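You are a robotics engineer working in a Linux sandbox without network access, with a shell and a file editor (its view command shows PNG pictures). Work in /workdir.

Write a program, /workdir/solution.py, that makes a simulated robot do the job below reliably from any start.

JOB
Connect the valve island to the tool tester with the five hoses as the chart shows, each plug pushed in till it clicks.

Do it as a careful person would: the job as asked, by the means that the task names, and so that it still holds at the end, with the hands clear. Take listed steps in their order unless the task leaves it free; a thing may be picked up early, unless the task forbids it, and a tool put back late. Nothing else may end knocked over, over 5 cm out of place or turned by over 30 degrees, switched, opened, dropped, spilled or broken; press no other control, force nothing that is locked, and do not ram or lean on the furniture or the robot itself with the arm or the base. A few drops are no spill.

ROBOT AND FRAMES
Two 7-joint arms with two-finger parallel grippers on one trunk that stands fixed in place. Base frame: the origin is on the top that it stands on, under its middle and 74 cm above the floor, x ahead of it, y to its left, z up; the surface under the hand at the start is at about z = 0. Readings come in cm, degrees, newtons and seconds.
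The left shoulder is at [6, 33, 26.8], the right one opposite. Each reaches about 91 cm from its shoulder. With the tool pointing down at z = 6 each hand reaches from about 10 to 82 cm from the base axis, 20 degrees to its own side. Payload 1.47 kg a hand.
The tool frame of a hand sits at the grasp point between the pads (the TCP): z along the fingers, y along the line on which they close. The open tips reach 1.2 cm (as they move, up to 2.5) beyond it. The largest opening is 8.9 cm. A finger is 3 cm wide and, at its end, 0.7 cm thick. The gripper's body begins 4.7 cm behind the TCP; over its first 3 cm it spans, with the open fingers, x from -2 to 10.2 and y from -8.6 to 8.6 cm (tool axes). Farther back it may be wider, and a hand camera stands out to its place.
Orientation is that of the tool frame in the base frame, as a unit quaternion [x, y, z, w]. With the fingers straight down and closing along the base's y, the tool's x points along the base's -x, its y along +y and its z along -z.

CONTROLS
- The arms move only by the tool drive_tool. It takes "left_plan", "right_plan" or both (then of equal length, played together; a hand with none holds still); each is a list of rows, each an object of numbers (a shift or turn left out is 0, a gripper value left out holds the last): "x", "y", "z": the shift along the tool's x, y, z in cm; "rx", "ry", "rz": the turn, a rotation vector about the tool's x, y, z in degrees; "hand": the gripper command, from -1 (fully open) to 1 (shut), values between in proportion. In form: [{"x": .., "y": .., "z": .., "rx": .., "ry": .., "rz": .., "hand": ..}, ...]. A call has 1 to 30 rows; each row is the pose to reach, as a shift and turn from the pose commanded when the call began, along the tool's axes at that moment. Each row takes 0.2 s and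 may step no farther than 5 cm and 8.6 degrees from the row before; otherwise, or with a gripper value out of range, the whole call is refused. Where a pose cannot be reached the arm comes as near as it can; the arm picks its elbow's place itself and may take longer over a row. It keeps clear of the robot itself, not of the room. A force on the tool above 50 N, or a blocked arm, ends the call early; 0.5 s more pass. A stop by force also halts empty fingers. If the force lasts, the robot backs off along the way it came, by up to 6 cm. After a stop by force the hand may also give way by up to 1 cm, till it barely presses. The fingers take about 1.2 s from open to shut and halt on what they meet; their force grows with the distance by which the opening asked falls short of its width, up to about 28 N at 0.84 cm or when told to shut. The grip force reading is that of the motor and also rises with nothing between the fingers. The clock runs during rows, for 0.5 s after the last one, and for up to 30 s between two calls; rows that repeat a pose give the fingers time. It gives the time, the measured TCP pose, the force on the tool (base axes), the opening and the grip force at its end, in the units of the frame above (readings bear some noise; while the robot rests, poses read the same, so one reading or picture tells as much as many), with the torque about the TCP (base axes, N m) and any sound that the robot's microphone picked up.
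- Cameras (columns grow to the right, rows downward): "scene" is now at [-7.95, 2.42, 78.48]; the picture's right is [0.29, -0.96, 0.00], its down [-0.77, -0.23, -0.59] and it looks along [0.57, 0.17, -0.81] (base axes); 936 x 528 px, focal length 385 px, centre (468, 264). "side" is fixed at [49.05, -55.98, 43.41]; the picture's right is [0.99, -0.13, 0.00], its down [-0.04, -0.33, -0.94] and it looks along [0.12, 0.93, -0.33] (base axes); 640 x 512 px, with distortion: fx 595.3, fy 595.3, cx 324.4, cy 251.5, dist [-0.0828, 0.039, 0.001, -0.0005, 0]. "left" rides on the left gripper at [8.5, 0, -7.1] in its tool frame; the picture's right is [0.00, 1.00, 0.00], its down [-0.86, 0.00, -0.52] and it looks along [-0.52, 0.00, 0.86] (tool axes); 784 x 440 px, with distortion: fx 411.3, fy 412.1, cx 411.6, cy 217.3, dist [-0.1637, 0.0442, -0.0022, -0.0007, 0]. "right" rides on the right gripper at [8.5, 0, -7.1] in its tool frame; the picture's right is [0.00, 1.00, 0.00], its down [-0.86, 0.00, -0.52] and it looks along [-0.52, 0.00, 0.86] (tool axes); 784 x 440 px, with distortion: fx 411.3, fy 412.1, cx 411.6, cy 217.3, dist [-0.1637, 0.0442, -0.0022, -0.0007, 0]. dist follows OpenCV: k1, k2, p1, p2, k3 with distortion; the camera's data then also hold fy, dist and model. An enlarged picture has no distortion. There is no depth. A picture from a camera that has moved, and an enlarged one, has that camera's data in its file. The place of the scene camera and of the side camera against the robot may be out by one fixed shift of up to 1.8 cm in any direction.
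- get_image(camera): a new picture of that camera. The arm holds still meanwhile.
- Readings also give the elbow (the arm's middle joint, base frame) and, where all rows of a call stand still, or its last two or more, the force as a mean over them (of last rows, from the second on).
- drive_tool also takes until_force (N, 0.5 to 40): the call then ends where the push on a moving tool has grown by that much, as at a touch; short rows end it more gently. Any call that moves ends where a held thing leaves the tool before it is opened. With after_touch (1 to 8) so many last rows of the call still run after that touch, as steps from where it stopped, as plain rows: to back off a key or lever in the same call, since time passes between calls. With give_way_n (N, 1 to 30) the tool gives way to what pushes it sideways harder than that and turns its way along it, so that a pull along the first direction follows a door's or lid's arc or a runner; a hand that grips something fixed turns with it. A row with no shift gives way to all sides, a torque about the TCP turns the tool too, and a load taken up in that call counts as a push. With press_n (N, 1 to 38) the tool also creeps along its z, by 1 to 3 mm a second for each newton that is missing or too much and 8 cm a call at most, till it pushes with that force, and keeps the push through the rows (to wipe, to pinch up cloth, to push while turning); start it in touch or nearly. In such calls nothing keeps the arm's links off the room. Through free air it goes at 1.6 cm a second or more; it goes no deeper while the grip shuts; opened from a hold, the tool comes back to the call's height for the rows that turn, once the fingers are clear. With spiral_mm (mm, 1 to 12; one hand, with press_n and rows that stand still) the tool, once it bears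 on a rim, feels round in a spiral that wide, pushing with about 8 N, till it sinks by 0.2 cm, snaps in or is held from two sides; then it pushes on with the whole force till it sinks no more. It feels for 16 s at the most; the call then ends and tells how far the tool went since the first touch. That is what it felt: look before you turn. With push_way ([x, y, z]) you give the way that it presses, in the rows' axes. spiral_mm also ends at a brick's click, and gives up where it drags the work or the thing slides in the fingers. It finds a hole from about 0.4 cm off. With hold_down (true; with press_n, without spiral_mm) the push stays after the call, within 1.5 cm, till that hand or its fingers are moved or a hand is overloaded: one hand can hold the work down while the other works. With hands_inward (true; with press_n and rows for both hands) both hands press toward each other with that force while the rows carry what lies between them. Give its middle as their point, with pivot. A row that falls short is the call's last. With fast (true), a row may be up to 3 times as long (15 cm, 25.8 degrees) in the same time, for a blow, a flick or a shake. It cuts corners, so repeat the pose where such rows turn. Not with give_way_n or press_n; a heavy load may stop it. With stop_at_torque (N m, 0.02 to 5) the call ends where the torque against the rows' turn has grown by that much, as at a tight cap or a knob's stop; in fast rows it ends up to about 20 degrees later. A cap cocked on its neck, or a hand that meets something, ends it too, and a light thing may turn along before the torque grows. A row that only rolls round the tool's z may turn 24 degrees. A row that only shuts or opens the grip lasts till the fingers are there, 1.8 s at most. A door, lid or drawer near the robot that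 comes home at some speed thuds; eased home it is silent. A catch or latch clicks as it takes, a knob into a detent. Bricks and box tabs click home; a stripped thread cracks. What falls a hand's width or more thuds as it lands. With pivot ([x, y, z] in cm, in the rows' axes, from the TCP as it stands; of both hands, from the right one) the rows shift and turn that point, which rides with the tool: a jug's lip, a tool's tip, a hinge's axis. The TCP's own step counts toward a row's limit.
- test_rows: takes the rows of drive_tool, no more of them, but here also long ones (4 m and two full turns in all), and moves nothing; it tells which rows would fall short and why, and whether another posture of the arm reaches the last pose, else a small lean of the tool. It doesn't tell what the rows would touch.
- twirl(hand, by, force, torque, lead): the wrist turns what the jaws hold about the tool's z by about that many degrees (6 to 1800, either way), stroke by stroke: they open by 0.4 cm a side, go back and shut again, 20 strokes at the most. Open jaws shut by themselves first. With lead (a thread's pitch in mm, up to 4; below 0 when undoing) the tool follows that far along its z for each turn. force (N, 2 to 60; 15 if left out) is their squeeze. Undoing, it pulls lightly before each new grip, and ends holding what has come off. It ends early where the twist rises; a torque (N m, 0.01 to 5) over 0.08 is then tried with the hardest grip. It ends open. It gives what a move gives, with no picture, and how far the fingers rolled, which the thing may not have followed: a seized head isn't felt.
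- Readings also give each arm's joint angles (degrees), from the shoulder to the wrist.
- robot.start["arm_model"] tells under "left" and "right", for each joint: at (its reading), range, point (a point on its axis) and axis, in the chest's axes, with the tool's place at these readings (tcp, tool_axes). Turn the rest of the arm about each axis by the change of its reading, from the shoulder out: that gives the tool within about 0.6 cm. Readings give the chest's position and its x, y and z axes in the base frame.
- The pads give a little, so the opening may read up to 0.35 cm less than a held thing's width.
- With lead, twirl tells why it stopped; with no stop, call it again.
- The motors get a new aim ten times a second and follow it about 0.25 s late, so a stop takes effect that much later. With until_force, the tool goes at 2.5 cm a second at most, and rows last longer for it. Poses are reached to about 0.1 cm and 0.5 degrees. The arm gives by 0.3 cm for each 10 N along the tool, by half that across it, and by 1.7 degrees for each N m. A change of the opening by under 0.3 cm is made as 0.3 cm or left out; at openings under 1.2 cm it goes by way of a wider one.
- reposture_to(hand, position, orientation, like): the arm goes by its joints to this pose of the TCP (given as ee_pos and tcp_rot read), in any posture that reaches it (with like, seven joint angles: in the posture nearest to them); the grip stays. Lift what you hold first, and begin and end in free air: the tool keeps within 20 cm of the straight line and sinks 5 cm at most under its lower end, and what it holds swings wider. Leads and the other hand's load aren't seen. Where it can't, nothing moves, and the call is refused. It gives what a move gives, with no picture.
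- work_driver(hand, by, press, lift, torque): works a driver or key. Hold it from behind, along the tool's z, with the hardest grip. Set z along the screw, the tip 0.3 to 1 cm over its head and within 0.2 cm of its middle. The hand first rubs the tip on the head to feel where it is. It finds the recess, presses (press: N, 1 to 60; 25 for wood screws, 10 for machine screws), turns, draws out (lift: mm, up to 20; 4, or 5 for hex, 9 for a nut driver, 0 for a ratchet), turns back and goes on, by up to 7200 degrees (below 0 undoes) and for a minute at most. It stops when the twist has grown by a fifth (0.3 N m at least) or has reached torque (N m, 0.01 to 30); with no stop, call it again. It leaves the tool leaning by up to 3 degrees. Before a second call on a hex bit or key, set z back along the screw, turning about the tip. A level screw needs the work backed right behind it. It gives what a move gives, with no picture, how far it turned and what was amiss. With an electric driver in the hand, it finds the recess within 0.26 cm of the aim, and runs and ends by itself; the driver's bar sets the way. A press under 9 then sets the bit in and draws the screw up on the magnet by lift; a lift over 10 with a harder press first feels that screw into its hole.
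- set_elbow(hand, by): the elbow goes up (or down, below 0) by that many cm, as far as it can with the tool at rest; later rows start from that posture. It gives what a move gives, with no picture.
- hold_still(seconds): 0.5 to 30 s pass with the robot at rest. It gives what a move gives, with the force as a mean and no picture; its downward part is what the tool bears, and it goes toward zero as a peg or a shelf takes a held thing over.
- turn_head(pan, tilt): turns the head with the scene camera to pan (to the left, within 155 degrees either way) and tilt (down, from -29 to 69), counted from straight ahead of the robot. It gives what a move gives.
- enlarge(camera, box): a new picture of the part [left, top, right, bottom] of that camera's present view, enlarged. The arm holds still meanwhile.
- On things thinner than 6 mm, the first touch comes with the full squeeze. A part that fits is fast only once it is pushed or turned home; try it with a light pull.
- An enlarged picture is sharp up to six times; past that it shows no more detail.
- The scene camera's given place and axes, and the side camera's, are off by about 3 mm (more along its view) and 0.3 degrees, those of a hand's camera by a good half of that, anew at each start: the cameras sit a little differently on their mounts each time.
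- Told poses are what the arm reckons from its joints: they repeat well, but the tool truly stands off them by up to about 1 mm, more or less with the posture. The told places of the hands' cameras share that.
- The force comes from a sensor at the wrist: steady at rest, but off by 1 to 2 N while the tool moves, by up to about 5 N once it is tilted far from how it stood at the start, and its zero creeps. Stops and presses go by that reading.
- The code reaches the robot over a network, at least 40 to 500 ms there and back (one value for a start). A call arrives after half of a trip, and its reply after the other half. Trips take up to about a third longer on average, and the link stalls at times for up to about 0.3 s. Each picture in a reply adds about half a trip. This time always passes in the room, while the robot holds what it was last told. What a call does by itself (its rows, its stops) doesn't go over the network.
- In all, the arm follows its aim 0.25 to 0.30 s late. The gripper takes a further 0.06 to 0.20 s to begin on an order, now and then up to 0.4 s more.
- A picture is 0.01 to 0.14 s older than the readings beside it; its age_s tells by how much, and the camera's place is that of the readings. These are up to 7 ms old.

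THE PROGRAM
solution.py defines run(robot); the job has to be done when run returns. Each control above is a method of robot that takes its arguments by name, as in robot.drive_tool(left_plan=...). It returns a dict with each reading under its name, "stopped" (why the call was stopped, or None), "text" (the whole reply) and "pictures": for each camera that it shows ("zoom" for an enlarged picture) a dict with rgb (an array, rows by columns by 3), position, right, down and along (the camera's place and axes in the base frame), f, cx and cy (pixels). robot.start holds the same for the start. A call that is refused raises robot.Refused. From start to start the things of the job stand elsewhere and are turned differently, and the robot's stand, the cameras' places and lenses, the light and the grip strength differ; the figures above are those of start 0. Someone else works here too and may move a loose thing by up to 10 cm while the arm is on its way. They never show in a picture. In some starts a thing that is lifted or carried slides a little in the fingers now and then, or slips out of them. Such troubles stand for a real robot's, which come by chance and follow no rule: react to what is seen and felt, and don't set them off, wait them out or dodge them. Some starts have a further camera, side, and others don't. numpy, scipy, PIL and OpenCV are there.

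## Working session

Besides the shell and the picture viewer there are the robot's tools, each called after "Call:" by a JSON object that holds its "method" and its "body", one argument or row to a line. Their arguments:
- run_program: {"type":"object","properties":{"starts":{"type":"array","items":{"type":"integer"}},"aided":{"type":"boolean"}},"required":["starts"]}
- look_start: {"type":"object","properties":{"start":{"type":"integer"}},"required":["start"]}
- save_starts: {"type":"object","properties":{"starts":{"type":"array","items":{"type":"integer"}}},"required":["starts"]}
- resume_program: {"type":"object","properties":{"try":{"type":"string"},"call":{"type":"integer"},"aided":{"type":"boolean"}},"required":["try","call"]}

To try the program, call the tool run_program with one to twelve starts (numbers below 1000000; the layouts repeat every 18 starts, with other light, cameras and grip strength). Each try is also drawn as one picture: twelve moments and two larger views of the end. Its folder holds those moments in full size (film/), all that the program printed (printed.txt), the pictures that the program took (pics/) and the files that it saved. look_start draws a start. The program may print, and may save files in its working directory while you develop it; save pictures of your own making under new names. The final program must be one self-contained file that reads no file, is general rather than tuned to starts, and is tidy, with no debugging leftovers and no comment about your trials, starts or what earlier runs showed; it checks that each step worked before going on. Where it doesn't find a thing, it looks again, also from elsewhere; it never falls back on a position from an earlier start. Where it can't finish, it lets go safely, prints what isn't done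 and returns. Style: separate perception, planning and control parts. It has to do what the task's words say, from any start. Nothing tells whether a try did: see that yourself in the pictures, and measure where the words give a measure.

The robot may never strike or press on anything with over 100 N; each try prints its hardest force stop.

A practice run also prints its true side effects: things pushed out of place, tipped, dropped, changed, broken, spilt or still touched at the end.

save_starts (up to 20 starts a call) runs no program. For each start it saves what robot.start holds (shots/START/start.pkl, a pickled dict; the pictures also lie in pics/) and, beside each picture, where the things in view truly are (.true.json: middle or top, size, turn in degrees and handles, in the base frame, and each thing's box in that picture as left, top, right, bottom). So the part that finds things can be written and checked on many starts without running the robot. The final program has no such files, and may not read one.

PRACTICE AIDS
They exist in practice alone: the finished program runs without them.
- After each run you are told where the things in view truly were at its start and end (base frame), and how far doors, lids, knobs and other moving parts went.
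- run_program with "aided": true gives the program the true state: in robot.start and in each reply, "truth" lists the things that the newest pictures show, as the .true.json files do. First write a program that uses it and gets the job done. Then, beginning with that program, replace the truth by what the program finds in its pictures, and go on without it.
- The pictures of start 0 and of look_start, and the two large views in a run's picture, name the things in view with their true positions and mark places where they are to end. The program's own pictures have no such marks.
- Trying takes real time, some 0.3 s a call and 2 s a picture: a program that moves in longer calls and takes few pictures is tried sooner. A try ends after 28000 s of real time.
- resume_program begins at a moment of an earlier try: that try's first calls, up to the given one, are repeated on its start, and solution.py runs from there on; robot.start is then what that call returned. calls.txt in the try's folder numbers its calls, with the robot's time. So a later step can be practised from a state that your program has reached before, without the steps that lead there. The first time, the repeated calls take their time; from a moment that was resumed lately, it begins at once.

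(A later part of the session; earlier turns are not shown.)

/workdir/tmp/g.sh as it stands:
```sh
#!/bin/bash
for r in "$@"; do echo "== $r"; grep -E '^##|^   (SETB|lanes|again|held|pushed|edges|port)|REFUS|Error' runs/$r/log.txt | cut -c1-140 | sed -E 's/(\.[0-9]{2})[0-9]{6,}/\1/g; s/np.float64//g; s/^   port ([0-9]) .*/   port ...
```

View /workdir/tmp/s.jpg

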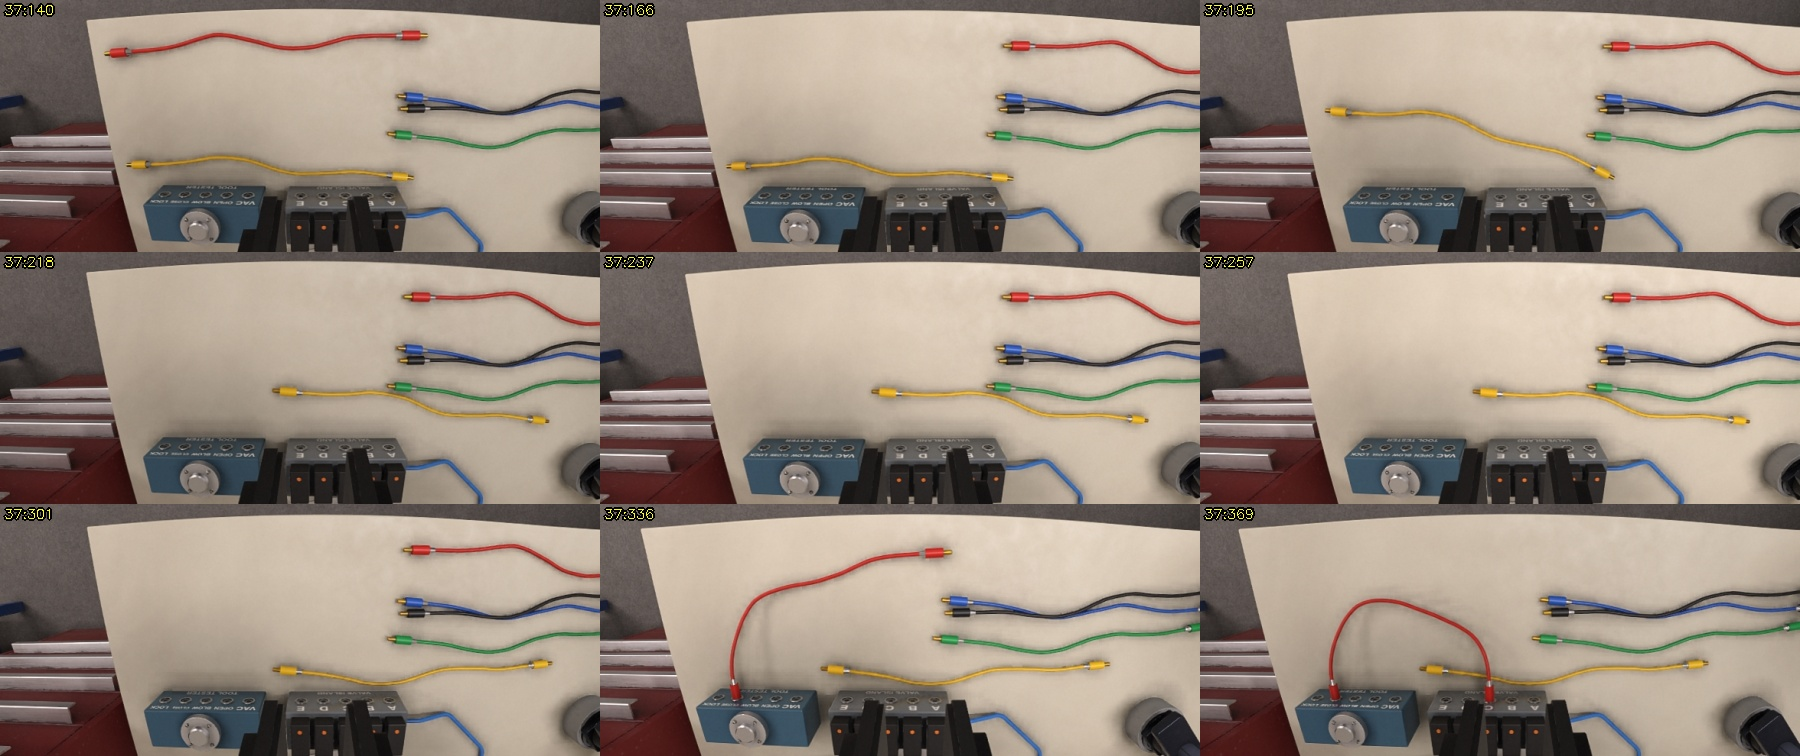

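```bash
cd /workdir && for r in runs/01[5-9]_* runs/02*; do [ -f $r/log.txt ] && awk -v R=${r#runs/} '/^## take.*roll/{t=$0; n=0; on=1; next} on&&/close_on/{match($0,/ w [0-9.]+/); w=substr($0,RSTART,RLENGTH)} on&&/SETBACK/{print R,t,w,$0; on=0} on&&/survey/{print R,t,w,"ok"; on=0}' $r/log.txt; done | cut -c1-140
```

```text
015_start1 ## take green [13.28 36.46] r10.7 h96 o1.7 roll0  w 0.56 ok
015_start1 ## take blue [22.49 40.4 ] r10.7 h79 o1.7 roll0  w 0.56 ok
015_start1 ## take black [25.62 53.94] r16.2 h110 o1.7 roll0  w 0.56 ok
015_start1 ## take red [29.18 46.07] r38.7 h96 o1.7 roll0  w 0.56 ok
015_start1 ## take yellow [ 9.2 40.3] r2.7 h-98 o2.3 roll-28  w 0.56    SETBACK the fingers came down on something
015_start1 ## take yellow [ 9.2  40.31] r2.7 h-99 o2.3 roll-28  w 0.56    SETBACK the fingers came down on something
015_start1 ## take yellow [11.82 66.69] r21.9 h81 o1.7 roll11  w 0.48 ok
015_start1 ## take yellow [14.03 46.96] r10.7 h73 o1.7 roll0  w 0.56 ok
015_start1 ## take red [26.65 38.59] r3.5 h-87 o2.5 roll0  w 1.4 ok
015_start1 ## take red [29.23 43.03] r3.5 h98 o2.5 roll0  w 1.4    SETBACK the plug didn't go in
015_start1 ## take red [27.53 49.96] r9.9 h101 o1.7 roll0  w 0.56 ok
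015_start1 ## take red [24.   43.79] r3.5 h90 o2.5 roll0  w 1.44 ok
015_start1 ## take blue [29.53 45.08] r3.5 h-98 o2.5 roll0  w 1.44 ok
015_start1 ## take blue [28.99 37.44] r3.5 h91 o2.5 roll0  w 1.4 ok
015_start1 ## take black [18.09 39.04] r3.5 h-92 o2.5 roll0  w 1.44 ok
015_start1 ## take black [24.47 39.98] r3.5 h82 o2.5 roll0  w 1.4 ok
015_start1 ## take yellow [15.6  29.37] r13.1 h100 o1.7 roll0  w 1.4    SETBACK the fingers came down on something
015_start1 ## take yellow [15.5  30.16] r12.3 h100 o1.7 roll0  w 1.4    SETBACK the fingers came down on something
015_start1 ## take yellow [14.93 35.74] r6.7 h93 o1.7 roll0  w 1.4    SETBACK the yellow hose doesn't lie as it did
015_start1 ## take yellow [15.28 31.78] r10.7 h97 o1.7 roll0  w 1.4    SETBACK the yellow hose doesn't lie as it did
015_start1 ## take yellow [15.26 31.75] r10.7 h97 o1.7 roll0  w 1.4    SETBACK the yellow hose doesn't lie as it did
015_start1 ## take yellow [15.77 28.59] r13.9 h100 o1.7 roll0  w 0.56 ok
015_start1 ## take yellow [16.49 38.08] r3.5 h-89 o2.5 roll0  w 1.4 ok
015_start1 ## take yellow [23.88 47.44] r3.5 h76 o2.5 roll0  w 1.44 ok
015_start1 ## take green [17.06 39.36] r3.5 h-99 o2.5 roll0  w 1.4 ok
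015_start11 ## take yellow [16.32 48.97] r10.6 h92 o1.7 roll0  w 0.56 ok
015_start11 ## take blue [20.67 40.21] r10.6 h94 o1.7 roll0  w 0.56 ok
015_start11 ## take black [26.91 42.46] r10.6 h95 o1.7 roll0  w 0.56 ok
015_start11 ## take red [31.47 37.65] r10.6 h96 o1.7 roll0  w 0.56 ok
015_start11 ## take green [11.37 37.04] r2.7 h-86 o2.3 roll-0  w 1.44    SETBACK a move fell short
015_start11 ## take yellow [17.54 38.68] r3.5 h-87 o2.5 roll0  w 1.44 ok
015_start11 ## take yellow [24.37 46.8 ] r3.5 h80 o2.5 roll0  w 1.44 ok
015_start11 ## take red [28.33 38.64] r3.5 h-91 o2.5 roll0  w 1.44 ok
015_start11 ## take red [25.61 48.67] r11.4 h106 o1.7 roll0  w 0.52 ok
015_start11 ## take red [19.32 46.21] r3.5 h64 o2.5 roll0  w 1.44 ok
015_start11 ## take black [27.5  44.42] r3.5 h-105 o2.5 roll0  w 1.44 ok
015_start11 ## take black [29.34 40.42] r3.5 h92 o2.5 roll0  w 1.44 ok
015_start11 ## take blue [21.34 38.74] r3.5 h-89 o2.5 roll0  w 1.44 ok
015_start11 ## take blue [26.9  36.53] r3.5 h85 o2.5 roll0  w 1.4 ok
015_start11 ## take green [13.57  6.33] r38.6 h103 o1.7 roll0  w 0.56 ok
015_start11 ## take green [11.65 38.21] r3.5 h-78 o2.5 roll0  w 1.44 ok
015_start13 ## take red [28.05 47.15] r10.6 h94 o1.7 roll0  w 0.56 ok
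015_start13 ## take black [24.6  47.52] r10.6 h96 o1.7 roll0  w 0.56 ok
015_start13 ## take yellow [17.65 45.78] r13.9 h80 o1.7 roll0  w 0.52 ok
015_start13 ## take blue [15.55 42.77] r13.1 h123 o1.7 roll0  w 0.56 ok
015_start13 ## take green [13.17 35.6 ] r9.1 h96 o1.7 roll0  w 0.56    SETBACK the green hose doesn't lie as it did
015_start13 ## take green [13.18 35.5 ] r9.1 h95 o1.7 roll0  w 0.56    SETBACK the green hose doesn't lie as it did
015_start13 ## take green [13.26 33.95] r7.5 h94 o1.7 roll0  w 0.52 ok
015_start13 ## take yellow [20.53 38.38] r3.5 h-94 o2.5 roll0  w 1.44 ok
015_start13 ## take yellow [24.1  46.54] r3.5 h83 o2.5 roll0  w 1.4 ok
015_start13 ## take red [27.52 38.57] r3.5 h-91 o2.0 roll0  w 1.44 ok
015_start13 ## take red [25.52 48.73] r10.7 h102 o1.7 roll0  w 1.44    SETBACK the red hose doesn't lie as it did
015_start13 ## take red [25.4  49.44] r11.5 h103 o1.7 roll0  w 0.52 ok
015_start13 ## take red [19.21 43.12] r3.5 h70 o2.5 roll0  w 1.44 ok
015_start13 ## take black [27.42 44.92] r3.5 h-109 o2.5 roll0  w 1.44 ok
015_start13 ## take black [28.11 40.67] r3.5 h90 o2.5 roll0  w 1.44 ok
015_start13 ## take green [15.78 38.5 ] r3.5 h-87 o2.5 roll0  w 1.44 ok
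015_start13 ## take green [24.33 33.4 ] r3.5 h79 o2.5 roll0  w 1.44 ok
015_start13 ## take blue [10.81 38.63] r3.5 h-89 o2.5 roll0  w 1.44    SETBACK the blue hose doesn't lie as it did
015_start13 ## take blue [10.88 38.62] r3.5 h-89 o2.5 roll0  w 1.44    SETBACK the blue hose doesn't lie as it did
015_start13 ## take blue [10.89 33.92] r8.3 h87 o1.7 roll0  w 0.52 ok
015_start13 ## take blue [11.09 35.55] r3.5 h-90 o2.5 roll0  w 1.44 ok
015_start18 ## take green [19.96 33.65] r9.9 h107 o1.7 roll0  w 0.56 ok
015_start18 ## take yellow [26.35 40.93] r10.7 h103 o1.7 roll0  w 0.56 ok
015_start18 ## take red [31.43 44.7 ] r10.7 h92 o1.7 roll0  w 0.56 ok
015_start18 ## take black [21.11 47.94] r10.7 h84 o1.7 roll0  w 0.56 ok
015_start18 ## take blue [ 9.27 36.87] r2.7 h-91 o2.3 roll-0  w 1.44    SETBACK a move fell short
015_start18 ## take blue [12.34 18.23] r27.5 h79 o1.7 roll0  w 0.56 ok
015_start18 ## take yellow [22.51  9.81] r3.5 h-86 o2.5 roll0  w 0.56    SETBACK the yellow hose doesn't lie as it did
015_start18 ## take red [28.75 38.67] r3.5 h-93 o2.5 roll0  w 1.44 ok
015_start18 ## take red [25.48 48.99] r11.4 h106 o1.7 roll0  w 0.56 ok
015_start18 ## take red [20.55 44.69] r3.5 h73 o2.5 roll0  w 1.44 ok
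015_start18 ## take black [27.58 44.75] r3.5 h-105 o2.5 roll0  w 1.44 ok
015_start18 ## take black [29.28 40.62] r3.5 h93 o2.5 roll0  w 1.4 ok
015_start18 ## take blue [11.55 38.7 ] r3.5 h-83 o2.5 roll0  w 1.44 ok
015_start18 ## take blue [19.67 44.96] r15.4 h90 o1.7 roll0  w 0.48 ok
015_start18 ## take blue [21.82 37.39] r3.5 h73 o2.0 roll0  w 1.4 ok
015_start18 ## take yellow [20.93 17.66] r25.1 h111 o1.7 roll0  w 0.56 ok
015_start18 ## take yellow [21.33 32.48] r3.5 h-83 o2.5 roll0  w 1.44 ok
015_start18 ## take yellow [26.59 47.  ] r3.5 h87 o2.5 roll0  w 1.44 ok
015_start18 ## take green [17.   38.78] r3.5 h-88 o2.5 roll0  w 1.44 ok
015_start2 ## take green [16.37 29.3 ] r10.7 h97 o1.7 roll0  w 0.55 ok
015_start2 ## take blue [11.12 30.98] r10.7 h94 o1.7 roll0  w 0.55    SETBACK a move fell short
015_start2 ## take red [32.59 42.78] r10.6 h94 o1.7 roll0  w 0.55 ok
015_start26 ## take red [25.9  40.58] r10.7 h102 o1.7 roll0  w 0.57 ok
015_start26 ## take yellow [16.84 44.1 ] r10.7 h97 o1.7 roll0  w 0.57 ok
015_start26 ## take blue [20.53 47.42] r10.7 h94 o1.7 roll0  w 0.51 ok
015_start26 ## take green [ 8.4  29.79] r2.7 h-109 o2.3 roll-0  w 1.44    SETBACK a move fell short
015_start3 ## take blue [21.67 47.73] r10.6 h95 o1.7 roll0  w 0.56 ok
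015_start3 ## take red [29.85 51.51] r23.5 h76 o1.7 roll0  w 0.56 ok
015_start3 ## take black [27.63 45.58] r10.7 h93 o1.7 roll0  w 0.56 ok
015_start3 ## take yellow [ 8.87 35.31] r10.7 h89 o1.7 roll0  w 0.56    SETBACK the yellow hose doesn't lie as it did
015_start3 ## take yellow [ 8.87 35.32] r10.7 h88 o1.7 roll0  w 0.56    SETBACK the yellow hose doesn't lie as it did
015_start3 ## take yellow [ 8.89 36.63] r39.5 h-89 o1.7 roll0  w 0.56    SETBACK the yellow hose doesn't lie as it did
015_start3 ## take yellow [ 8.76 33.75] r9.1 h85 o1.7 roll0  w 0.56 ok
015_start3 ## take green [10.6  57.26] r2.7 h94 o2.3 roll22  w 1.4 ok
015_start3 ## take red [29.33 37.64] r3.5 h-111 o2.5 roll0  w 1.4 ok
015_start3 ## take red [26.66 43.14] r3.5 h88 o2.5 roll0  w 1.44 ok
015_start3 ## take green [18.8  49.37] r9.1 h82 o1.7 roll0  w 0.56 ok
015_start3 ## take green [13.68 46.85] r14.7 h79 o1.7 roll0  w 0.56 ok
015_start3 ## take green [11.82 13.04] r2.7 h-96 o2.3 roll-0  w 0.56    SETBACK the green hose doesn't lie as it did
015_start3 ## take green [11.75 12.93] r2.7 h-97 o2.3 roll-0  w 0.56    SETBACK the green hose doesn't lie as it did
015_start3 ## take green [15.32 34.2 ] r24.3 h59 o1.7 roll0  w 0.56 ok
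015_start3 ## take yellow [12.11 23.73] r3.5 h-93 o2.5 roll0  w 1.44 ok
015_start3 ## take yellow [21.08 50.18] r10.7 h87 o1.7 roll0  w 1.44    SETBACK the yellow hose doesn't lie as it did
015_start3 ## take yellow [21.15 50.16] r10.6 h87 o1.7 roll0  w 1.44    SETBACK the yellow hose doesn't lie as it did
015_start3 ## take yellow [21.09 51.84] r12.3 h91 o1.7 roll0  w 0.52 ok
015_start3 ## take yellow [28.66 49.83] r3.5 h86 o2.5 roll0  w 1.44 ok
015_start3 ## take black [22.7  35.85] r13.9 h91 o1.7 roll0  w 0.56 ok
015_start3 ## take black [26.41 43.22] r3.5 h-98 o2.5 roll0  w 1.44 ok
015_start3 ## take black [25.86 40.  ] r3.5 h83 o2.5 roll0  w 1.44 ok
015_start3 ## take blue [20.93 39.22] r8.3 h81 o1.7 roll0  w 0.56 ok
015_start3 ## take blue [22.48 40.77] r3.5 h-100 o2.5 roll0  w 1.44 ok
015_start3 ## take blue [25.06 36.4 ] r3.5 h81 o2.5 roll0  w 1.44 ok
015_start3 ## take green [18.15 39.58] r8.3 h77 o1.7 roll0  w 0.52 ok
015_start3 ## take green [21.03 41.16] r3.5 h-102 o2.5 roll0  w 1.44 ok
015_start5 ## take red [30.2  43.94] r10.7 h97 o1.7 roll0  w 0.54 ok
015_start5 ## take black [24.47 46.48] r10.7 h97 o1.7 roll0  w 0.54 ok
015_start5 ## take blue [18.8  40.59] r10.7 h110 o1.7 roll0  w 0.54 ok
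015_start5 ## take green [13.04 46.59] r15.4 h97 o1.7 roll6  w 0.48 ok
015_start5 ## take yellow [15.55 37.82] r25.8 h73 o1.7 roll0  w 0.37 ok
015_start5 ## take yellow [17.05 21.3 ] r10.7 h79 o1.7 roll0  w 0.51 ok
015_start5 ## take yellow [18.28 38.98] r3.5 h-87 o2.5 roll0  w 1.43 ok
015_start5 ## take yellow [23.69 47.33] r3.5 h78 o2.5 roll0  w 1.43 ok
015_start5 ## take red [27.43 38.78] r3.5 h-92 o2.5 roll0  w 1.43 ok
015_start5 ## take red [25.29 48.86] r11.4 h105 o1.7 roll0  w 0.48 ok
015_start5 ## take red [19.46 42.23] r3.5 h78 o2.5 roll0  w 1.39 ok
015_start5 ## take black [27.07 44.76] r3.5 h-108 o2.5 roll0  w 1.43 ok
015_start5 ## take black [27.87 40.82] r3.5 h89 o2.5 roll0  w 1.43 ok
015_start5 ## take green [12.48 39.03] r3.5 h-93 o2.5 roll0  w 1.39 ok
015_start5 ## take green [17.65 36.66] r9.8 h73 o1.7 roll0  w 0.51 ok
015_start5 ## take green [21.74 34.62] r3.5 h71 o2.5 roll0  w 1.43 ok
015_start5 ## take blue [13.7 38.6] r3.5 h-72 o2.5 roll0  w 1.43 ok
016_start1 ## take green [13.33 36.11] r10.6 h96 o1.7 roll0  w 0.56 ok
016_start1 ## take blue [22.56 40.04] r10.7 h79 o1.7 roll0  w 0.56 ok
016_start1 ## take black [25.5  48.71] r10.6 h96 o1.7 roll0  w 0.56 ok
016_start1 ## take red [28.9  44.74] r10.7 h90 o1.7 roll0  w 0.56 ok
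016_start1 ## take yellow [11.75 61.2 ] r22.7 h78 o1.7 roll11  w 0.4 ok
016_start1 ## take yellow [15.11 42.47] r11.5 h73 o1.7 roll0  w 0.52 ok
016_start1 ## take black [22.57 38.6 ] r3.5 h-88 o2.5 roll0  w 1.44 ok
016_start1 ## take black [25.15 44.77] r10.7 h103 o1.7 roll0  w 0.52 ok
016_start1 ## take black [20.6  41.08] r3.5 h74 o2.5 roll0  w 1.44 ok
016_start1 ## take yellow [15.63 29.53] r13.1 h102 o1.7 roll0  w 0.56 ok
016_start1 ## take yellow [17.23 38.94] r3.5 h-84 o2.5 roll0  w 1.44 ok
016_start1 ## take yellow [19.93 52.4 ] r11.4 h79 o1.7 roll0  w 0.48 ok
016_start1 ## take yellow [25.05 47.67] r3.5 h79 o2.5 roll0  w 1.44 ok
016_start1 ## take green [16.87 11.41] r10.7 h80 o1.7 roll0  w 0.52 ok
016_start1 ## take green [17.78 38.62] r3.5 h-97 o2.5 roll0  w 1.44 ok
016_start1 ## take green [26.2  46.19] r17.9 h85 o1.7 roll0  w 0.56 ok
016_start1 ## take green [30.24 46.54] r12.2 h73 o1.7 roll0  w 0.52 ok
016_start1 ## take green [30.54 46.3 ] r12.3 h77 o1.7 roll0  w 0.52 ok
016_start1 ## take green [30.11 46.85] r12.3 h71 o1.7 roll0  w 0.52 ok
016_start1 ## take green [30.16 46.36] r12.2 h71 o1.7 roll0  w 0.52 ok
016_start1 ## take green [29.97 46.42] r13.1 h74 o1.7 roll0  w 0.52 ok
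016_start1 ## take green [29.79 46.07] r13.0 h76 o1.7 roll0  w 0.52 ok
016_start1 ## take green [30.17 46.57] r13.0 h75 o1.7 roll0  w 0.52 ok
016_start1 ## take green [30.47 46.26] r12.2 h74 o1.7 roll0  w 0.52 ok
016_start1 ## take green [29.75 45.78] r13.0 h78 o1.7 roll0  w 0.52 ok
016_start1 ## take green [29.43 45.84] r13.9 h79 o1.7 roll0  w 0.52 ok
016_start1 ## take green [28.84 45.42] r13.9 h79 o1.7 roll0  w 0.56 ok
016_start1 ## take green [25.75 34.97] r3.5 h79 o2.0 roll0  w 1.4 ok
016_start1 ## take red [29.06 25.94] r16.2 h88 o1.7 roll0  w 0.56 ok
016_start1 ## take red [30.16 31.62] r3.5 h-100 o2.5 roll0  w 0.56    SETBACK the red hose doesn't lie as it did
016_start1 ## take red [30.16 31.62] r3.5 h-100 o2.5 roll0  w 0.56    SETBACK the red hose doesn't lie as it did
016_start1 ## take blue [29.78 40.07] r3.5 h-107 o2.5 roll0  w 1.44 ok
016_start1 ## take blue [27.66 37.06] r3.5 h87 o2.5 roll0  w 1.44 ok
016_start1 ## take red [30.16 31.67] r3.5 h-100 o2.5 roll0  w 1.44 ok
016_start10 ## take red [31.89 48.97] r10.6 h94 o1.7 roll0  w 0.56 ok
016_start10 ## take black [25.24 47.64] r10.6 h84 o1.7 roll0  w 0.53 ok
016_start10 ## take green [ 9.74 37.71] r2.7 h-95 o2.3 roll-16  w 1.45    SETBACK a move fell short
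016_start10 ## take yellow [16.5 71.3] r3.5 h-78 o2.5 roll0  w 1.45 ok
016_start10 ## take yellow [20.29 56.93] r17.1 h101 o1.7 roll0  w 0.56 ok
016_start10 ## take yellow [21.29 53.05] r6.6 h79 o1.7 roll0  w 0.56    SETBACK the yellow hose doesn't lie as it did
016_start10 ## take yellow [22.54 62.56] r16.2 h84 o1.7 roll0  w 0.56 ok
016_start10 ## take yellow [25.99 62.76] r13.9 h80 o1.7 roll0  w 0.56 ok
016_start10 ## take yellow [32.89 50.91] r3.5 h97 o2.5 roll0  w 1.45 ok
016_start10 ## take black [17.22 20.65] r10.7 h79 o1.7 roll0  w 0.53 ok
016_start10 ## take blue [18.58 52.68] r10.7 h101 o1.7 roll0  w 0.56 ok
016_start10 ## take red [29.11 38.46] r3.5 h-94 o2.5 roll0  w 1.45 ok
016_start10 ## take red [25.02 48.38] r11.4 h105 o1.7 roll0  w 0.49 ok
016_start10 ## take red [25.46 49.47] r9.1 h90 o1.7 roll0  w 0.56 ok
016_start10 ## take red [21.8  46.08] r3.5 h71 o2.5 roll0  w 1.39 ok
016_start10 ## take blue [27.05 44.32] r3.5 h-106 o2.5 roll0  w 1.45 ok
016_start10 ## take blue [28.29 36.94] r3.5 h90 o2.5 roll0  w 1.39 ok
016_start10 ## take black [20.26 38.36] r3.5 h-93 o2.5 roll0  w 1.45 ok
016_start10 ## take black [25.37 39.91] r3.5 h83 o2.5 roll0  w 1.45 ok
016_start10 ## take green [11.76 37.76] r3.5 h-87 o2.5 roll0  w 1.45 ok
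016_start12 ## take red [30.72 42.99] r10.7 h93 o1.7 roll0  w 0.55 ok
016_start12 ## take blue [20.2  41.29] r10.7 h95 o1.7 roll0  w 0.55 ok
016_start12 ## take black [24.07 45.38] r10.7 h96 o1.7 roll0  w 0.55 ok
016_start12 ## take green [11.74 33.71] r10.7 h86 o1.7 roll0  w 0.55 ok
016_start12 ## take yellow [13.68 56.79] r25.8 h68 o1.7 roll0  w 0.55 ok
016_start12 ## take red [28.37 38.64] r3.5 h-93 o2.5 roll0  w 1.44 ok
016_start12 ## take red [25.31 48.41] r10.6 h104 o1.7 roll0  w 0.55 ok
016_start12 ## take red [20.98 44.66] r3.5 h74 o2.5 roll0  w 1.44 ok
< truncated lines 196-287 >
...o2.5 roll0  w 1.44    SETBACK the black hose doesn't lie as it did
016_start9 ## take black [24.44 38.89] r8.2 h87 o1.7 roll0  w 0.58 ok
016_start9 ## take black [23.48 41.62] r3.5 h-92 o2.5 roll0  w 1.44 ok
018_start10 ## take yellow [26.45 36.66] r7.4 h102 o1.7 roll0  w 0.53 ok
018_start10 ## take red [31.68 50.47] r12.2 h98 o1.7 roll0  w 0.56 ok
018_start10 ## take green [ 9.66 37.88] r2.7 h-95 o2.3 roll-16  w 1.45 ok
018_start10 ## take green [16.66 12.48] r38.6 h100 o1.7 roll0  w 0.56 ok
018_start10 ## take black [23.1 78.5] r3.5 h-100 o2.5 roll0  w 1.45 ok
018_start14 ## take yellow [10.38 37.42] r9.9 h96 o1.7 roll0  w 0.56 ok
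018_start14 ## take green [16.37 37.59] r9.1 h96 o1.7 roll0  w 0.56 ok
018_start14 ## take blue [20.27 45.43] r12.3 h97 o1.7 roll0  w 0.56 ok
018_start14 ## take black [27.29 40.11] r13.0 h102 o1.7 roll0  w 0.56 ok
018_start14 ## take red [31.1  47.31] r12.2 h101 o1.7 roll0  w 0.56 ok
018_start14 ## take yellow [13.39 40.42] r3.5 h-80 o2.5 roll0  w 1.45 ok
018_start14 ## take yellow [18.73 46.92] r3.5 h63 o2.5 roll0  w 1.39 ok
018_start14 ## take red [30.04 38.58] r3.5 h-89 o2.5 roll0  w 1.45 ok
018_start14 ## take red [26.02 48.9 ] r11.4 h107 o1.7 roll0  w 0.53 ok
018_start14 ## take red [22.06 44.5 ] r3.5 h79 o2.0 roll0  w 0.53    SETBACK the red hose doesn't lie as it did
018_start14 ## take red [22.06 44.47] r3.5 h79 o2.0 roll0  w 0.53    SETBACK the red hose doesn't lie as it did
018_start14 ## take red [22.96 49.22] r8.3 h80 o1.7 roll0  w 0.56 ok
018_start14 ## take red [23.15 46.2 ] r3.5 h73 o2.5 roll0  w 1.39 ok
018_start14 ## take black [28.14 44.73] r3.5 h-104 o2.5 roll0  w 1.45 ok
018_start14 ## take black [28.87 40.53] r3.5 h92 o2.5 roll0  w 1.45 ok
018_start14 ## take blue [21.57 16.67] r25.9 h107 o1.7 roll0  w 0.53 ok
018_start14 ## take green [18.97 41.42] r3.5 h-87 o2.5 roll0  w 1.45 ok
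018_start14 ## take green [21.8  39.49] r11.5 h82 o1.7 roll0  w 0.56 ok
018_start14 ## take green [17.34 33.63] r3.5 h66 o2.5 roll0  w 1.39 ok
018_start14 ## take blue [21.7  31.96] r3.5 h-86 o2.5 roll0  w 1.45 ok
018_start2 ## take green [14.99 36.29] r17.9 h100 o1.7 roll0  w 0.55 ok
018_start2 ## take blue [10.78 33.29] r13.1 h99 o1.7 roll0  w 0.55 ok
018_start2 ## take yellow [24.34 40.36] r17.9 h93 o1.7 roll0  w 0.55 ok
018_start2 ## take red [31.46 49.92] r17.8 h95 o1.7 roll0  w 0.51 ok
018_start2 ## take black [21.6  52.38] r3.5 h-91 o2.5 roll0  w 1.4 ok
018_start26 ## take red [25.44 42.67] r13.1 h110 o1.7 roll0  w 0.57 ok
018_start26 ## take yellow [16.54 46.42] r13.1 h101 o1.7 roll0  w 0.57 ok
018_start26 ## take blue [20.35 49.63] r13.0 h99 o1.7 roll0  w 0.57 ok
018_start26 ## take black [30.35 50.78] r13.1 h99 o1.7 roll0  w 0.51 ok
018_start26 ## take green [13.13 61.55] r20.3 h86 o1.7 roll0  w 0.57 ok
018_start26 ## take green [15.99 44.47] r15.4 h59 o1.7 roll0  w 0.57 ok
018_start26 ## take black [25.61 38.31] r3.5 h-91 o2.0 roll0  w 1.44 ok
018_start26 ## take black [28.22 40.06] r3.5 h92 o2.5 roll0  w 1.41 ok
018_start26 ## take blue [22.47 38.09] r3.5 h-87 o2.5 roll0  w 1.44 ok
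018_start26 ## take blue [28.03 36.42] r3.5 h91 o2.5 roll0  w 1.41 ok
018_start26 ## take green [18.56 40.01] r3.5 h-103 o2.5 roll0  w 1.44 ok
018_start26 ## take green [19.89 38.09] r11.4 h69 o1.7 roll0  w 0.48 ok
018_start26 ## take green [34.75 40.3 ] r3.5 h71 o2.5 roll0  w 1.44 ok
018_start26 ## take yellow [17.28 34.33] r3.5 h-76 o2.5 roll0  w 1.44 ok
018_start26 ## take yellow [29.39 48.16] r3.5 h92 o2.5 roll0  w 1.44 ok
018_start26 ## take red [13.35 34.76] r3.5 h-81 o2.5 roll0  w 1.44 ok
019_start10 ## take yellow [26.43 36.7 ] r7.4 h102 o1.7 roll0  w 0.53 ok
019_start10 ## take red [31.64 50.65] r12.2 h99 o1.7 roll0  w 0.56 ok
019_start10 ## take blue [20.75 52.74] r26.7 h74 o1.7 roll0  w 0.56 ok
019_start10 ## take black [17.58 22.41] r12.2 h76 o1.7 roll0  w 0.53 ok
019_start10 ## take green [ 9.66 37.87] r2.7 h-95 o2.3 roll-16  w 1.45 ok
019_start10 ## take green [16.68 12.43] r38.6 h99 o1.7 roll0  w 0.56 ok
019_start10 ## take red [30.16 38.42] r3.5 h-90 o2.5 roll0  w 1.45 ok
019_start10 ## take red [26.72 49.07] r9.1 h90 o1.7 roll0  w 0.56 ok
019_start10 ## take red [24.83 47.87] r3.5 h69 o2.5 roll0  w 1.39 ok
019_start10 ## take black [28.26 44.08] r3.5 h-105 o2.5 roll0  w 1.45 ok
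019_start10 ## take black [28.88 40.85] r3.5 h92 o2.5 roll0  w 1.45 ok
019_start10 ## take green [12.16 38.2 ] r3.5 h-83 o2.5 roll0  w 1.45 ok
019_start10 ## take green [24.56 48.08] r21.1 h96 o1.7 roll0  w 0.49 ok
019_start10 ## take green [25.03 47.34] r19.4 h85 o1.7 roll0  w 0.49 ok
019_start10 ## take green [18.86 32.04] r3.5 h73 o2.5 roll0  w 1.45 ok
019_start10 ## take blue [22.45 15.54] r26.7 h95 o1.7 roll0  w 0.56 ok
019_start10 ## take yellow [23.68 41.07] r3.5 h-95 o2.5 roll0  w 1.45 ok
019_start10 ## take blue [20.64 20.24] r12.2 h79 o1.7 roll0  w 0.56 ok
019_start10 ## take yellow [27.46 48.25] r3.5 h86 o2.5 roll0  w 1.39 ok
019_start10 ## take blue [20.98 38.6 ] r3.5 h-95 o2.5 roll0  w 1.45 ok
019_start15 ## take red [22.57 35.08] r7.5 h83 o1.7 roll0  w 0.52 ok
019_start15 ## take yellow [12.21 37.46] r9.1 h85 o1.7 roll0  w 0.52 ok
019_start15 ## take blue [20.42 49.63] r13.0 h99 o1.7 roll0  w 0.56 ok
019_start15 ## take black [27.4  47.34] r20.3 h99 o1.7 roll0  w 0.56 ok
019_start15 ## take green [13.06 62.  ] r23.5 h79 o1.7 roll0  w 0.56 ok
019_start15 ## take green [13.73 41.28] r8.2 h64 o1.7 roll0  w 0.52 ok
019_start15 ## take black [26.82 38.72] r3.5 h-88 o2.5 roll0  w 1.44 ok
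019_start15 ## take black [32.68 74.13] r29.1 h-13 o1.7 roll0  w 0.48 ok
019_start15 ## take black [33.13 50.68] r41.9 h-57 o1.7 roll0  w 0.56 ok
019_start15 ## take black [26.8  39.59] r3.5 h98 o2.5 roll0  w 0.56    SETBACK the black hose doesn't lie as it did
019_start15 ## take black [26.8  39.59] r3.5 h98 o2.5 roll0  w 0.56    SETBACK the black hose doesn't lie as it did
019_start15 ## take black [26.04 44.38] r8.2 h100 o1.7 roll0  w 0.56 ok
019_start15 ## take black [27.85 41.93] r3.5 h90 o2.5 roll0  w 1.44 ok
019_start15 ## take blue [23.4  38.48] r3.5 h-85 o2.5 roll0  w 1.44 ok
019_start15 ## take blue [28.41 37.03] r3.5 h89 o2.5 roll0  w 1.4 ok
019_start15 ## take yellow [18.58 14.47] r33.0 h99 o1.7 roll0  w 0.56 ok
019_start15 ## take green [15.3  42.03] r3.5 h-83 o2.5 roll0  w 1.44 ok
019_start15 ## take green [20.04 41.99] r15.5 h90 o1.7 roll0  w 0.48 ok
019_start15 ## take green [15.72 30.82] r3.5 h73 o2.5 roll0  w 1.4 ok
019_start15 ## take yellow [18.81 37.19] r3.5 h-89 o2.5 roll0  w 1.44 ok
019_start15 ## take yellow [27.27 47.67] r3.5 h87 o2.5 roll0  w 1.44 ok
019_start17 ## take red [27.72 42.55] r12.2 h98 o1.7 roll0  w 0.56 ok
019_start17 ## take black [24.55 51.02] r12.2 h97 o1.7 roll0  w 0.56 ok
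019_start17 ## take blue [19.36 38.61] r12.2 h105 o1.7 roll0  w 0.56 ok
019_start17 ## take yellow [13.89 50.49] r21.1 h85 o1.7 roll0  w 0.56 ok
019_start17 ## take green [12.87 44.03] r10.7 h101 o1.7 roll6  w 0.52 ok
019_start17 ## take red [28.58 38.7 ] r3.5 h-88 o2.5 roll0  w 1.44 ok
019_start17 ## take red [28.72 44.4 ] r3.5 h92 o2.5 roll0  w 1.4 ok
019_start17 ## take green [16.53 39.58] r3.5 h-83 o2.5 roll0  w 1.44 ok
019_start17 ## take green [16.66 37.37] r10.7 h73 o1.7 roll0  w 0.56 ok
019_start17 ## take green [23.48 45.79] r10.7 h61 o1.7 roll0  w 0.52 ok
019_start17 ## take green [23.65 45.03] r9.1 h55 o1.7 roll0  w 0.56 ok
019_start17 ## take green [23.16 45.45] r12.3 h71 o1.7 roll0  w 0.56 ok
019_start17 ## take green [25.28 45.54] r8.2 h54 o1.7 roll0  w 0.56 ok
019_start17 ## take green [24.56 45.1 ] r9.9 h63 o1.7 roll0  w 0.56 ok
019_start17 ## take green [24.73 44.52] r9.1 h60 o1.7 roll0  w 0.56 ok
019_start17 ## take green [24.33 44.9 ] r12.3 h79 o1.7 roll0  w 0.56 ok
019_start17 ## take green [27.  45.9] r8.2 h61 o1.7 roll0  w 0.56 ok
019_start17 ## take green [26.02 44.64] r9.1 h65 o1.7 roll0  w 0.56 ok
019_start17 ## take green [26.6 44.4] r8.2 h64 o1.7 roll0  w 0.56 ok
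019_start17 ## take green [25.99 44.34] r12.2 h85 o1.7 roll0  w 0.56 ok
019_start17 ## take green [27.69 43.99] r8.2 h68 o1.7 roll0  w 0.56 ok
019_start17 ## take green [26.75 42.84] r9.1 h75 o1.7 roll0  w 0.56 ok
019_start17 ## take green [27.39 43.41] r8.2 h71 o1.7 roll0  w 0.56 ok
019_start17 ## take green [26.9  43.11] r10.7 h84 o1.7 roll0  w 0.56 ok
019_start17 ## take green [29.08 44.34] r8.3 h71 o1.7 roll0  w 0.56 ok
019_start17 ## take green [27.3  42.26] r9.0 h80 o1.7 roll0  w 0.56 ok
019_start17 ## take green [21.38 35.68] r3.5 h71 o2.5 roll0  w 1.44 ok
019_start17 ## take blue [12.65 38.49] r3.5 h-73 o2.5 roll0  w 1.44 ok
019_start17 ## take blue [25.27 40.72] r8.2 h81 o1.7 roll0  w 0.52 ok
019_start17 ## take blue [21.93 39.03] r3.5 h66 o2.5 roll0  w 1.44 ok
019_start17 ## take yellow [22.56 16.35] r25.0 h103 o1.7 roll0  w 1.44    SETBACK the yellow hose doesn't lie as it did
019_start2 ## take green [15.02 36.22] r17.9 h99 o1.7 roll0  w 0.55 ok
019_start2 ## take blue [10.8  33.22] r13.1 h100 o1.7 roll0  w 0.55 ok
019_start2 ## take yellow [24.3  40.33] r17.9 h93 o1.7 roll0  w 0.55 ok
019_start2 ## take red [31.41 49.92] r17.8 h95 o1.7 roll0  w 0.55 ok
019_start2 ## take black [21.69 52.68] r3.5 h-92 o2.5 roll0  w 1.44 ok
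019_start2 ## take yellow [22.3  29.67] r17.9 h95 o1.7 roll0  w 0.51 ok
019_start2 ## take black [22.31 40.67] r12.2 h106 o1.7 roll0  w 0.47 ok
019_start2 ## take black [29.28 36.1 ] r3.5 h99 o2.5 roll0  w 1.44 ok
019_start2 ## take green [17.52 29.13] r9.9 h88 o1.7 roll0  w 0.51 ok
019_start2 ## take green [11.56 33.6 ] r3.5 h-87 o2.5 roll0  w 1.44 ok
019_start2 ## take green [23.49 46.52] r25.1 h115 o1.7 roll0  w 0.47 ok
019_start2 ## take green [23.44 45.59] r23.5 h105 o1.7 roll0  w 0.47    SETBACK a move fell short
019_start2 ## take red [26.25 19.54] r24.3 h111 o1.7 roll0  w 0.55 ok
019_start2 ## take green [27.8  36.48] r9.9 h81 o1.7 roll0  w 0.51 ok
019_start2 ## take green [32.32 58.17] r29.1 h-19 o1.7 roll0  w 0.47 ok
019_start2 ## take green [28.98 28.3 ] r3.5 h96 o2.5 roll0  w 1.4 ok
019_start2 ## take blue [16.01 37.24] r3.5 h-94 o2.5 roll0  w 1.4 ok
019_start2 ## take blue [23.12 49.8 ] r25.1 h111 o1.7 roll0  w 0.47 ok
019_start2 ## take blue [23.2  49.21] r24.3 h107 o1.7 roll0  w 0.47 ok
019_start2 ## take red [27.19 22.35] r14.7 h93 o1.7 roll0  w 0.55 ok
019_start2 ## take blue [23.15 49.17] r24.3 h106 o1.7 roll0  w 0.47 ok
019_start2 ## take blue [32.8  33.67] r3.5 h86 o2.5 roll0  w 1.44 ok
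019_start2 ## take yellow [23.29 36.38] r3.5 h-92 o2.5 roll0  w 1.44 ok
019_start2 ## take yellow [29.39 43.61] r3.5 h92 o2.5 roll0  w 1.4 ok
019_start20 ## take yellow [24.4  40.32] r17.8 h94 o1.7 roll0  w 0.53 ok
019_start20 ## take green [15.1  36.21] r17.9 h100 o1.7 roll0  w 0.56 ok
019_start20 ## take blue [10.94 33.14] r13.1 h99 o1.7 roll0  w 0.56 ok
019_start20 ## take red [31.5  49.83] r17.8 h96 o1.7 roll0  w 0.56 ok
019_start20 ## take black [21.83 52.79] r3.5 h-92 o2.5 roll0  w 1.4 ok
019_start20 ## take yellow [22.32 31.23] r17.9 h96 o1.7 roll0  w 0.53 ok
019_start20 ## take black [22.39 40.76] r12.2 h105 o1.7 roll0  w 0.49 ok
019_start20 ## take black [29.33 35.11] r3.5 h100 o2.5 roll0  w 1.44 ok
019_start20 ## take green [18.03 30.03] r9.1 h88 o1.7 roll0  w 0.53 ok
019_start20 ## take green [11.95 33.61] r3.5 h-87 o2.5 roll0  w 1.44 ok
019_start20 ## take green [22.97 47.14] r25.9 h116 o1.7 roll0  w 0.49 ok
019_start20 ## take green [23.03 46.36] r24.2 h108 o1.7 roll0  w 0.49    SETBACK a move fell short
019_start20 ## take red [26.65 18.87] r25.1 h112 o1.7 roll0  w 0.56 ok
019_start20 ## take green [25.65 40.64] r17.9 h85 o1.7 roll0  w 0.56 ok
019_start20 ## take green [32.25 58.21] r29.1 h-19 o1.7 roll0  w 0.49 ok
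019_start20 ## take green [27.85 38.67] r14.7 h92 o1.7 roll0  w 0.53 ok
019_start20 ## take green [30.85 28.73] r3.5 h100 o2.5 roll0  w 1.4 ok
019_start20 ## take yellow [23.02 36.19] r3.5 h-92 o2.5 roll0  w 1.44 ok
019_start20 ## take yellow [28.49 43.64] r3.5 h87 o2.5 roll0  w 1.4 ok
019_start20 ## take red [26.8  33.22] r3.5 h-82 o2.5 roll0  w 1.44 ok
019_start20 ## take red [29.04 39.51] r3.5 h91 o2.5 roll0  w 1.4 ok
019_start20 ## take blue [16.52 37.29] r3.5 h-94 o2.5 roll0  w 1.44 ok
019_start28 ## take yellow [27.03 35.93] r6.6 h102 o1.7 roll0  w 0.52 ok
019_start28 ## take red [32.06 50.59] r12.2 h98 o1.7 roll0  w 0.56 ok
019_start28 ## take green [10.09 37.84] r2.7 h-95 o2.3 roll-16  w 1.4 ok
019_start28 ## take green [17.42 12.52] r38.6 h100 o1.7 roll0  w 0.56 ok
019_start28 ## take red [30.47 38.64] r3.5 h-90 o2.5 roll0  w 1.44 ok
019_start28 ## take red [29.86 44.47] r3.5 h94 o2.5 roll0  w 1.44 ok
019_start28 ## take green [14.77 38.5 ] r3.5 h-81 o2.5 roll0  w 1.44 ok
019_start28 ## take yellow [19.86 35.2 ] r9.9 h94 o1.7 roll0  w 1.44    SETBACK the yellow hose doesn't lie as it did
019_start28 ## take yellow [19.9  35.82] r10.6 h96 o1.7 roll0  w 1.44    SETBACK the yellow hose doesn't lie as it did
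019_start28 ## take yellow [20.98  8.6 ] r12.2 h85 o1.7 roll0  w 0.52 ok
019_start28 ## take green [15.56 31.04] r3.5 h70 o2.5 roll0  w 1.44 ok
019_start28 ## take yellow [19.89 22.26] r20.3 h89 o1.7 roll0  w 0.48 ok
019_start28 ## take yellow [18.72 15.23] r20.2 h93 o1.7 roll0  w 0.48 ok
019_start28 ## take blue [20.08 36.98] r37.9 h92 o1.7 roll0  w 0.56 ok
019_start28 ## take black [17.38 37.81] r13.1 h88 o1.7 roll0  w 0.56 ok
019_start28 ## take blue [20.06 43.49] r12.3 h90 o1.7 roll0  w 0.48 ok
019_start28 ## take yellow [19.2  17.04] r11.4 h82 o1.7 roll0  w 0.52 ok
019_start28 ## take yellow [31.73 23.97] r3.5 h-104 o2.5 roll0  w 1.44 ok
019_start28 ## take yellow [25.14 46.98] r3.5 h80 o2.5 roll0  w 1.44 ok
019_start28 ## take black [25.15 14.97] r27.5 h108 o1.7 roll0  w 0.56 ok
019_start28 ## take black [25.53 34.2 ] r3.5 h-87 o2.5 roll0  w 1.44 ok
019_start28 ## take black [28.47 40.82] r3.5 h90 o2.5 roll0  w 1.44 ok
019_start28 ## take blue [22.57 38.62] r3.5 h-93 o2.5 roll0  w 1.44 ok
020_start10 ## take green [ 9.7  37.89] r2.7 h-94 roll-16   w 1.39 ok
020_start15 ## take green [ 9.33 37.21] r2.7 h-104 roll-16   w 1.44 ok
020_start17 ## take green [12.52 50.02] r11.4 h101 roll11   w 0.48 ok
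023_start10 ## take green [ 9.64 37.71] r2.7 h-95 roll-16   w 1.45 ok
023_start15 ## take green [ 9.17 37.25] r2.7 h-105 roll-16   w 1.44 ok
023_start17 ## take green [13.3  41.55] r2.7 h-85 roll-8   w 1.44 ok
023_start8 ## take green [ 8.88 39.19] r2.7 h-93 roll-28   w 1.4 ok
026_start37 ## take yellow [ 9.03 40.96] r2.7 h-97 roll-28   w 1.16    SETBACK the fingers read 1.16 cm
026_start37 ## take yellow [12.16 68.89] r20.3 h83 roll11   w 0.44 ok
026_start39 ## take green [12.07 42.  ] r2.7 h-77 roll-16   w 1.43 ok
026_start41 ## take green [13.37 42.95] r6.7 h91 roll6   w 0.55 ok
026_start44 ## take green [12.35 69.34] r17.9 h91 roll6      SETBACK the green hose doesn't lie as it did
026_start44 ## take green [12.36 69.17] r17.9 h90 roll6   w 0.49 ok
026_start45 ## take green [12.48 39.69] r2.7 h-83 roll-8   w 1.4 ok
```

```bash
cd /workdir && for s in 44 36 40 41 42 45; do tmp/g.sh 026_start$s | grep -v "^port\|mount\|edges\|gaps\|^ *$" | cut -c1-110 | sed 's/ ht .* pu / pu /; s/ ag .*//' | uniq -c | cut -c5-; done
```

```text
  1 == 026_start44
  1     lanes {'green': 10.4, 'yellow': 14.7, 'blue': 19.1, 'red': 23.4, 'black': 27.8}
  1  ## take red [25.59 42.68] r13.1 h110 HOIST
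  1  ## take yellow [16.25 48.76] r15.4 h98 
  1  ## take blue [20.45 49.72] r13.0 h100 
  1  ## take black [30.39 50.76] r13.1 h99 
  1  ## shift [7.5 -2.] 0.0
  1  ## take green [12.35 69.34] r17.9 h91 roll6 
  1     SETBACK the green hose doesn't lie as it did
  1  ## shift [7.49 -2.] 0.0
  1  ## take green [12.36 69.17] r17.9 h90 roll6 
  1  ## take green [13.52 47.73] r12.3 h50 
  1  ## shift [0. 7.] 0.0
  1  ## take black [27.83 42.03] r-0.3 h-95 
  1  ## shift [5.89 5.47] 0.59
  1  ## take black [23.1 43.83] r11.5 h96 
  1  ## shift [4.64 1.98] 5.42
  1  ## take blue [24.03 45.91] r13.8 h94 
  1     lanes {'green': 15.9}
  1  ## take green [11. 26.6] r14.7 h85 
  2     lanes {'green': 15.9}
  1 == 026_start36
  1     lanes {'blue': 10.3, 'green': 14.6, 'black': 18.9, 'yellow': 23.2, 'red': 27.5}
  1  ## take green [19.46 33.72] r9.9 h107 HOIST
  1  ## take yellow [25.2 43.27] r13.1 h108 HOIST
  1  ## take red [30.87 46.37] r12.2 h97 
  1  ## take green [16.23 20.83] r26.7 h109 
  1  ## take black [21.12 50.19] r13.1 h88 
  1  ## take blue [8.76 36.92] r2.7 h-92 
  1  ## reseat 3 0.49 pu True 0.54 [-1.12 -0.02 0.]
  1  ## shift [4. -0.] 0.0
  1  ## take black [18.51 41.85] r-0.3 h-93 
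  1     lanes {'blue': 15.8}
  1  ## take blue [10.42 32.64] r11.4 h97 
  2     lanes {'blue': 15.8}
  1     SETBACK a plug didn't go in
  1     lanes {'blue': 15.8}
  1 == 026_start40
  1     lanes {'green': 10.3, 'yellow': 14.6, 'blue': 18.9, 'black': 23.2, 'red': 27.5}
  1  ## take red [28.79 41.91] r12.3 h96 
  1  ## take yellow [14.26 55.02] r16.2 h96 
  1  ## take blue [20.99 46.03] r12.2 h100 
  1  ## take black [24.97 40.19] r12.3 h95 
  1  ## take black [23.49 14.08] r34.7 h98 
  1  ## shift [-6. 0.] 0.0
  1  ## take blue [22.02 33.91] r8.2 h96 
  1  ## shift [-3.42 -0.44] -15.33
  1  ## take red [25.98 48.95] r9.0 h91 
  1  ## shift [4. -0.] 0.0
  1  ## take blue [15.15 42.41] r-0.3 h-85 
  1  ## shift [2. 0.] 0.0
  1  ## take yellow [14.57 21.96] r20.2 h101 
  1  ## shift [3. 0.] 0.0
  1  ## take yellow [15.57 23.47] r18.7 h103 
  1  ## shift [3. 1.] 0.0
  1  ## take yellow [15.02 33.16] r8.3 h106 
  1     lanes {'green': 15.8}
  1  ## take green [11.72 38.46] r13.8 h103 
  2     lanes {'green': 15.8}
  1 == 026_start41
  1     lanes {'green': 10.3, 'yellow': 14.6, 'blue': 18.9, 'black': 23.2, 'red': 27.5}
  1  ## take red [30.04 45.33] r12.2 h102 
  1  ## take black [24.11 48.6] r13.1 h101 
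  1  ## take yellow [15.6 61.29] r25.1 h72 
  1  ## take blue [16.94 43.68] r14.7 h118 
  1  ## take green [13.37 42.95] r6.7 h91 roll6 
  1  ## shift [4. 0.] 0.0
  1  ## take blue [12.72 32.87] r8.2 h103 
  1  ## shift [2.66 1.66] 8.80
  1  ## take blue [26.96 41.75] r9.1 h87 
  1  ## shift [3. -0.] 0.0
  1  ## take yellow [24.85 40.48] r-0.3 h-107 
  1  ## shift [2.16 1.3] 18.78
  1  ## take yellow [25.3 56.63] r13.8 h75 
  1     lanes {'green': 15.8}
  1  ## take green [10.31 31.12] r13.8 h99 
  2     lanes {'green': 15.8}
  1 == 026_start42
  1     lanes {'green': 10.4, 'yellow': 14.7, 'blue': 19.1, 'black': 23.4, 'red': 27.8}
  1  ## take red [29.99 42.47] r12.2 h94 
  1  ## take blue [21.42 50.09] r12.2 h98 
  1  ## take black [24.48 49.82] r13.0 h98 
  1  ## take yellow [14.1 34.37] r11.5 h106 
  1  ## take green [14.32 46.4] r17.9 h80 
  1  ## shift [4. -0.] 0.0
  1  ## take black [22.04 42.25] r-0.3 h-90 
  1  ## shift [2. -3.] 0.0
  1  ## take yellow [12.62 36.71] r8.2 h95 
  1     lanes {'green': 15.9}
  1  ## take green [11.52 20.79] r14.7 h89 
  2     lanes {'green': 15.9}
  1 == 026_start45
  1     lanes {'green': 10.4, 'yellow': 14.7, 'black': 19.0, 'blue': 23.3, 'red': 27.6}
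  1  ## take yellow [16.37 38.68] r13.9 h114 HOIST
  1  ## take black [20.65 48.95] r12.2 h92 HOIST
  1  81 REFUSED reposture_to travel<glide<draw_aside it found no way there; nothing moved
  1  ## take blue [27.77 39.66] r12.3 h103 
  1  ## take red [32.53 35.96] r12.2 h98 
  1  ## shift [4. -0.] 0.0
  1  ## take blue [23.69 42.36] r-0.3 h-96 
  1  ## reseat 7 0.34 pu True 0.47 [-1.26 0.03 -0.]
  1  ## shift [3. -1.] 0.0
  1  ## take yellow [14.04 34.46] r8.2 h88 
  1  ## take green [12.48 39.69] r2.7 h-83 roll-8 
  1     lanes {'green': 15.9}
  1  ## take green [10.7 33.59] r12.2 h98 
  2     lanes {'green': 15.9}
```

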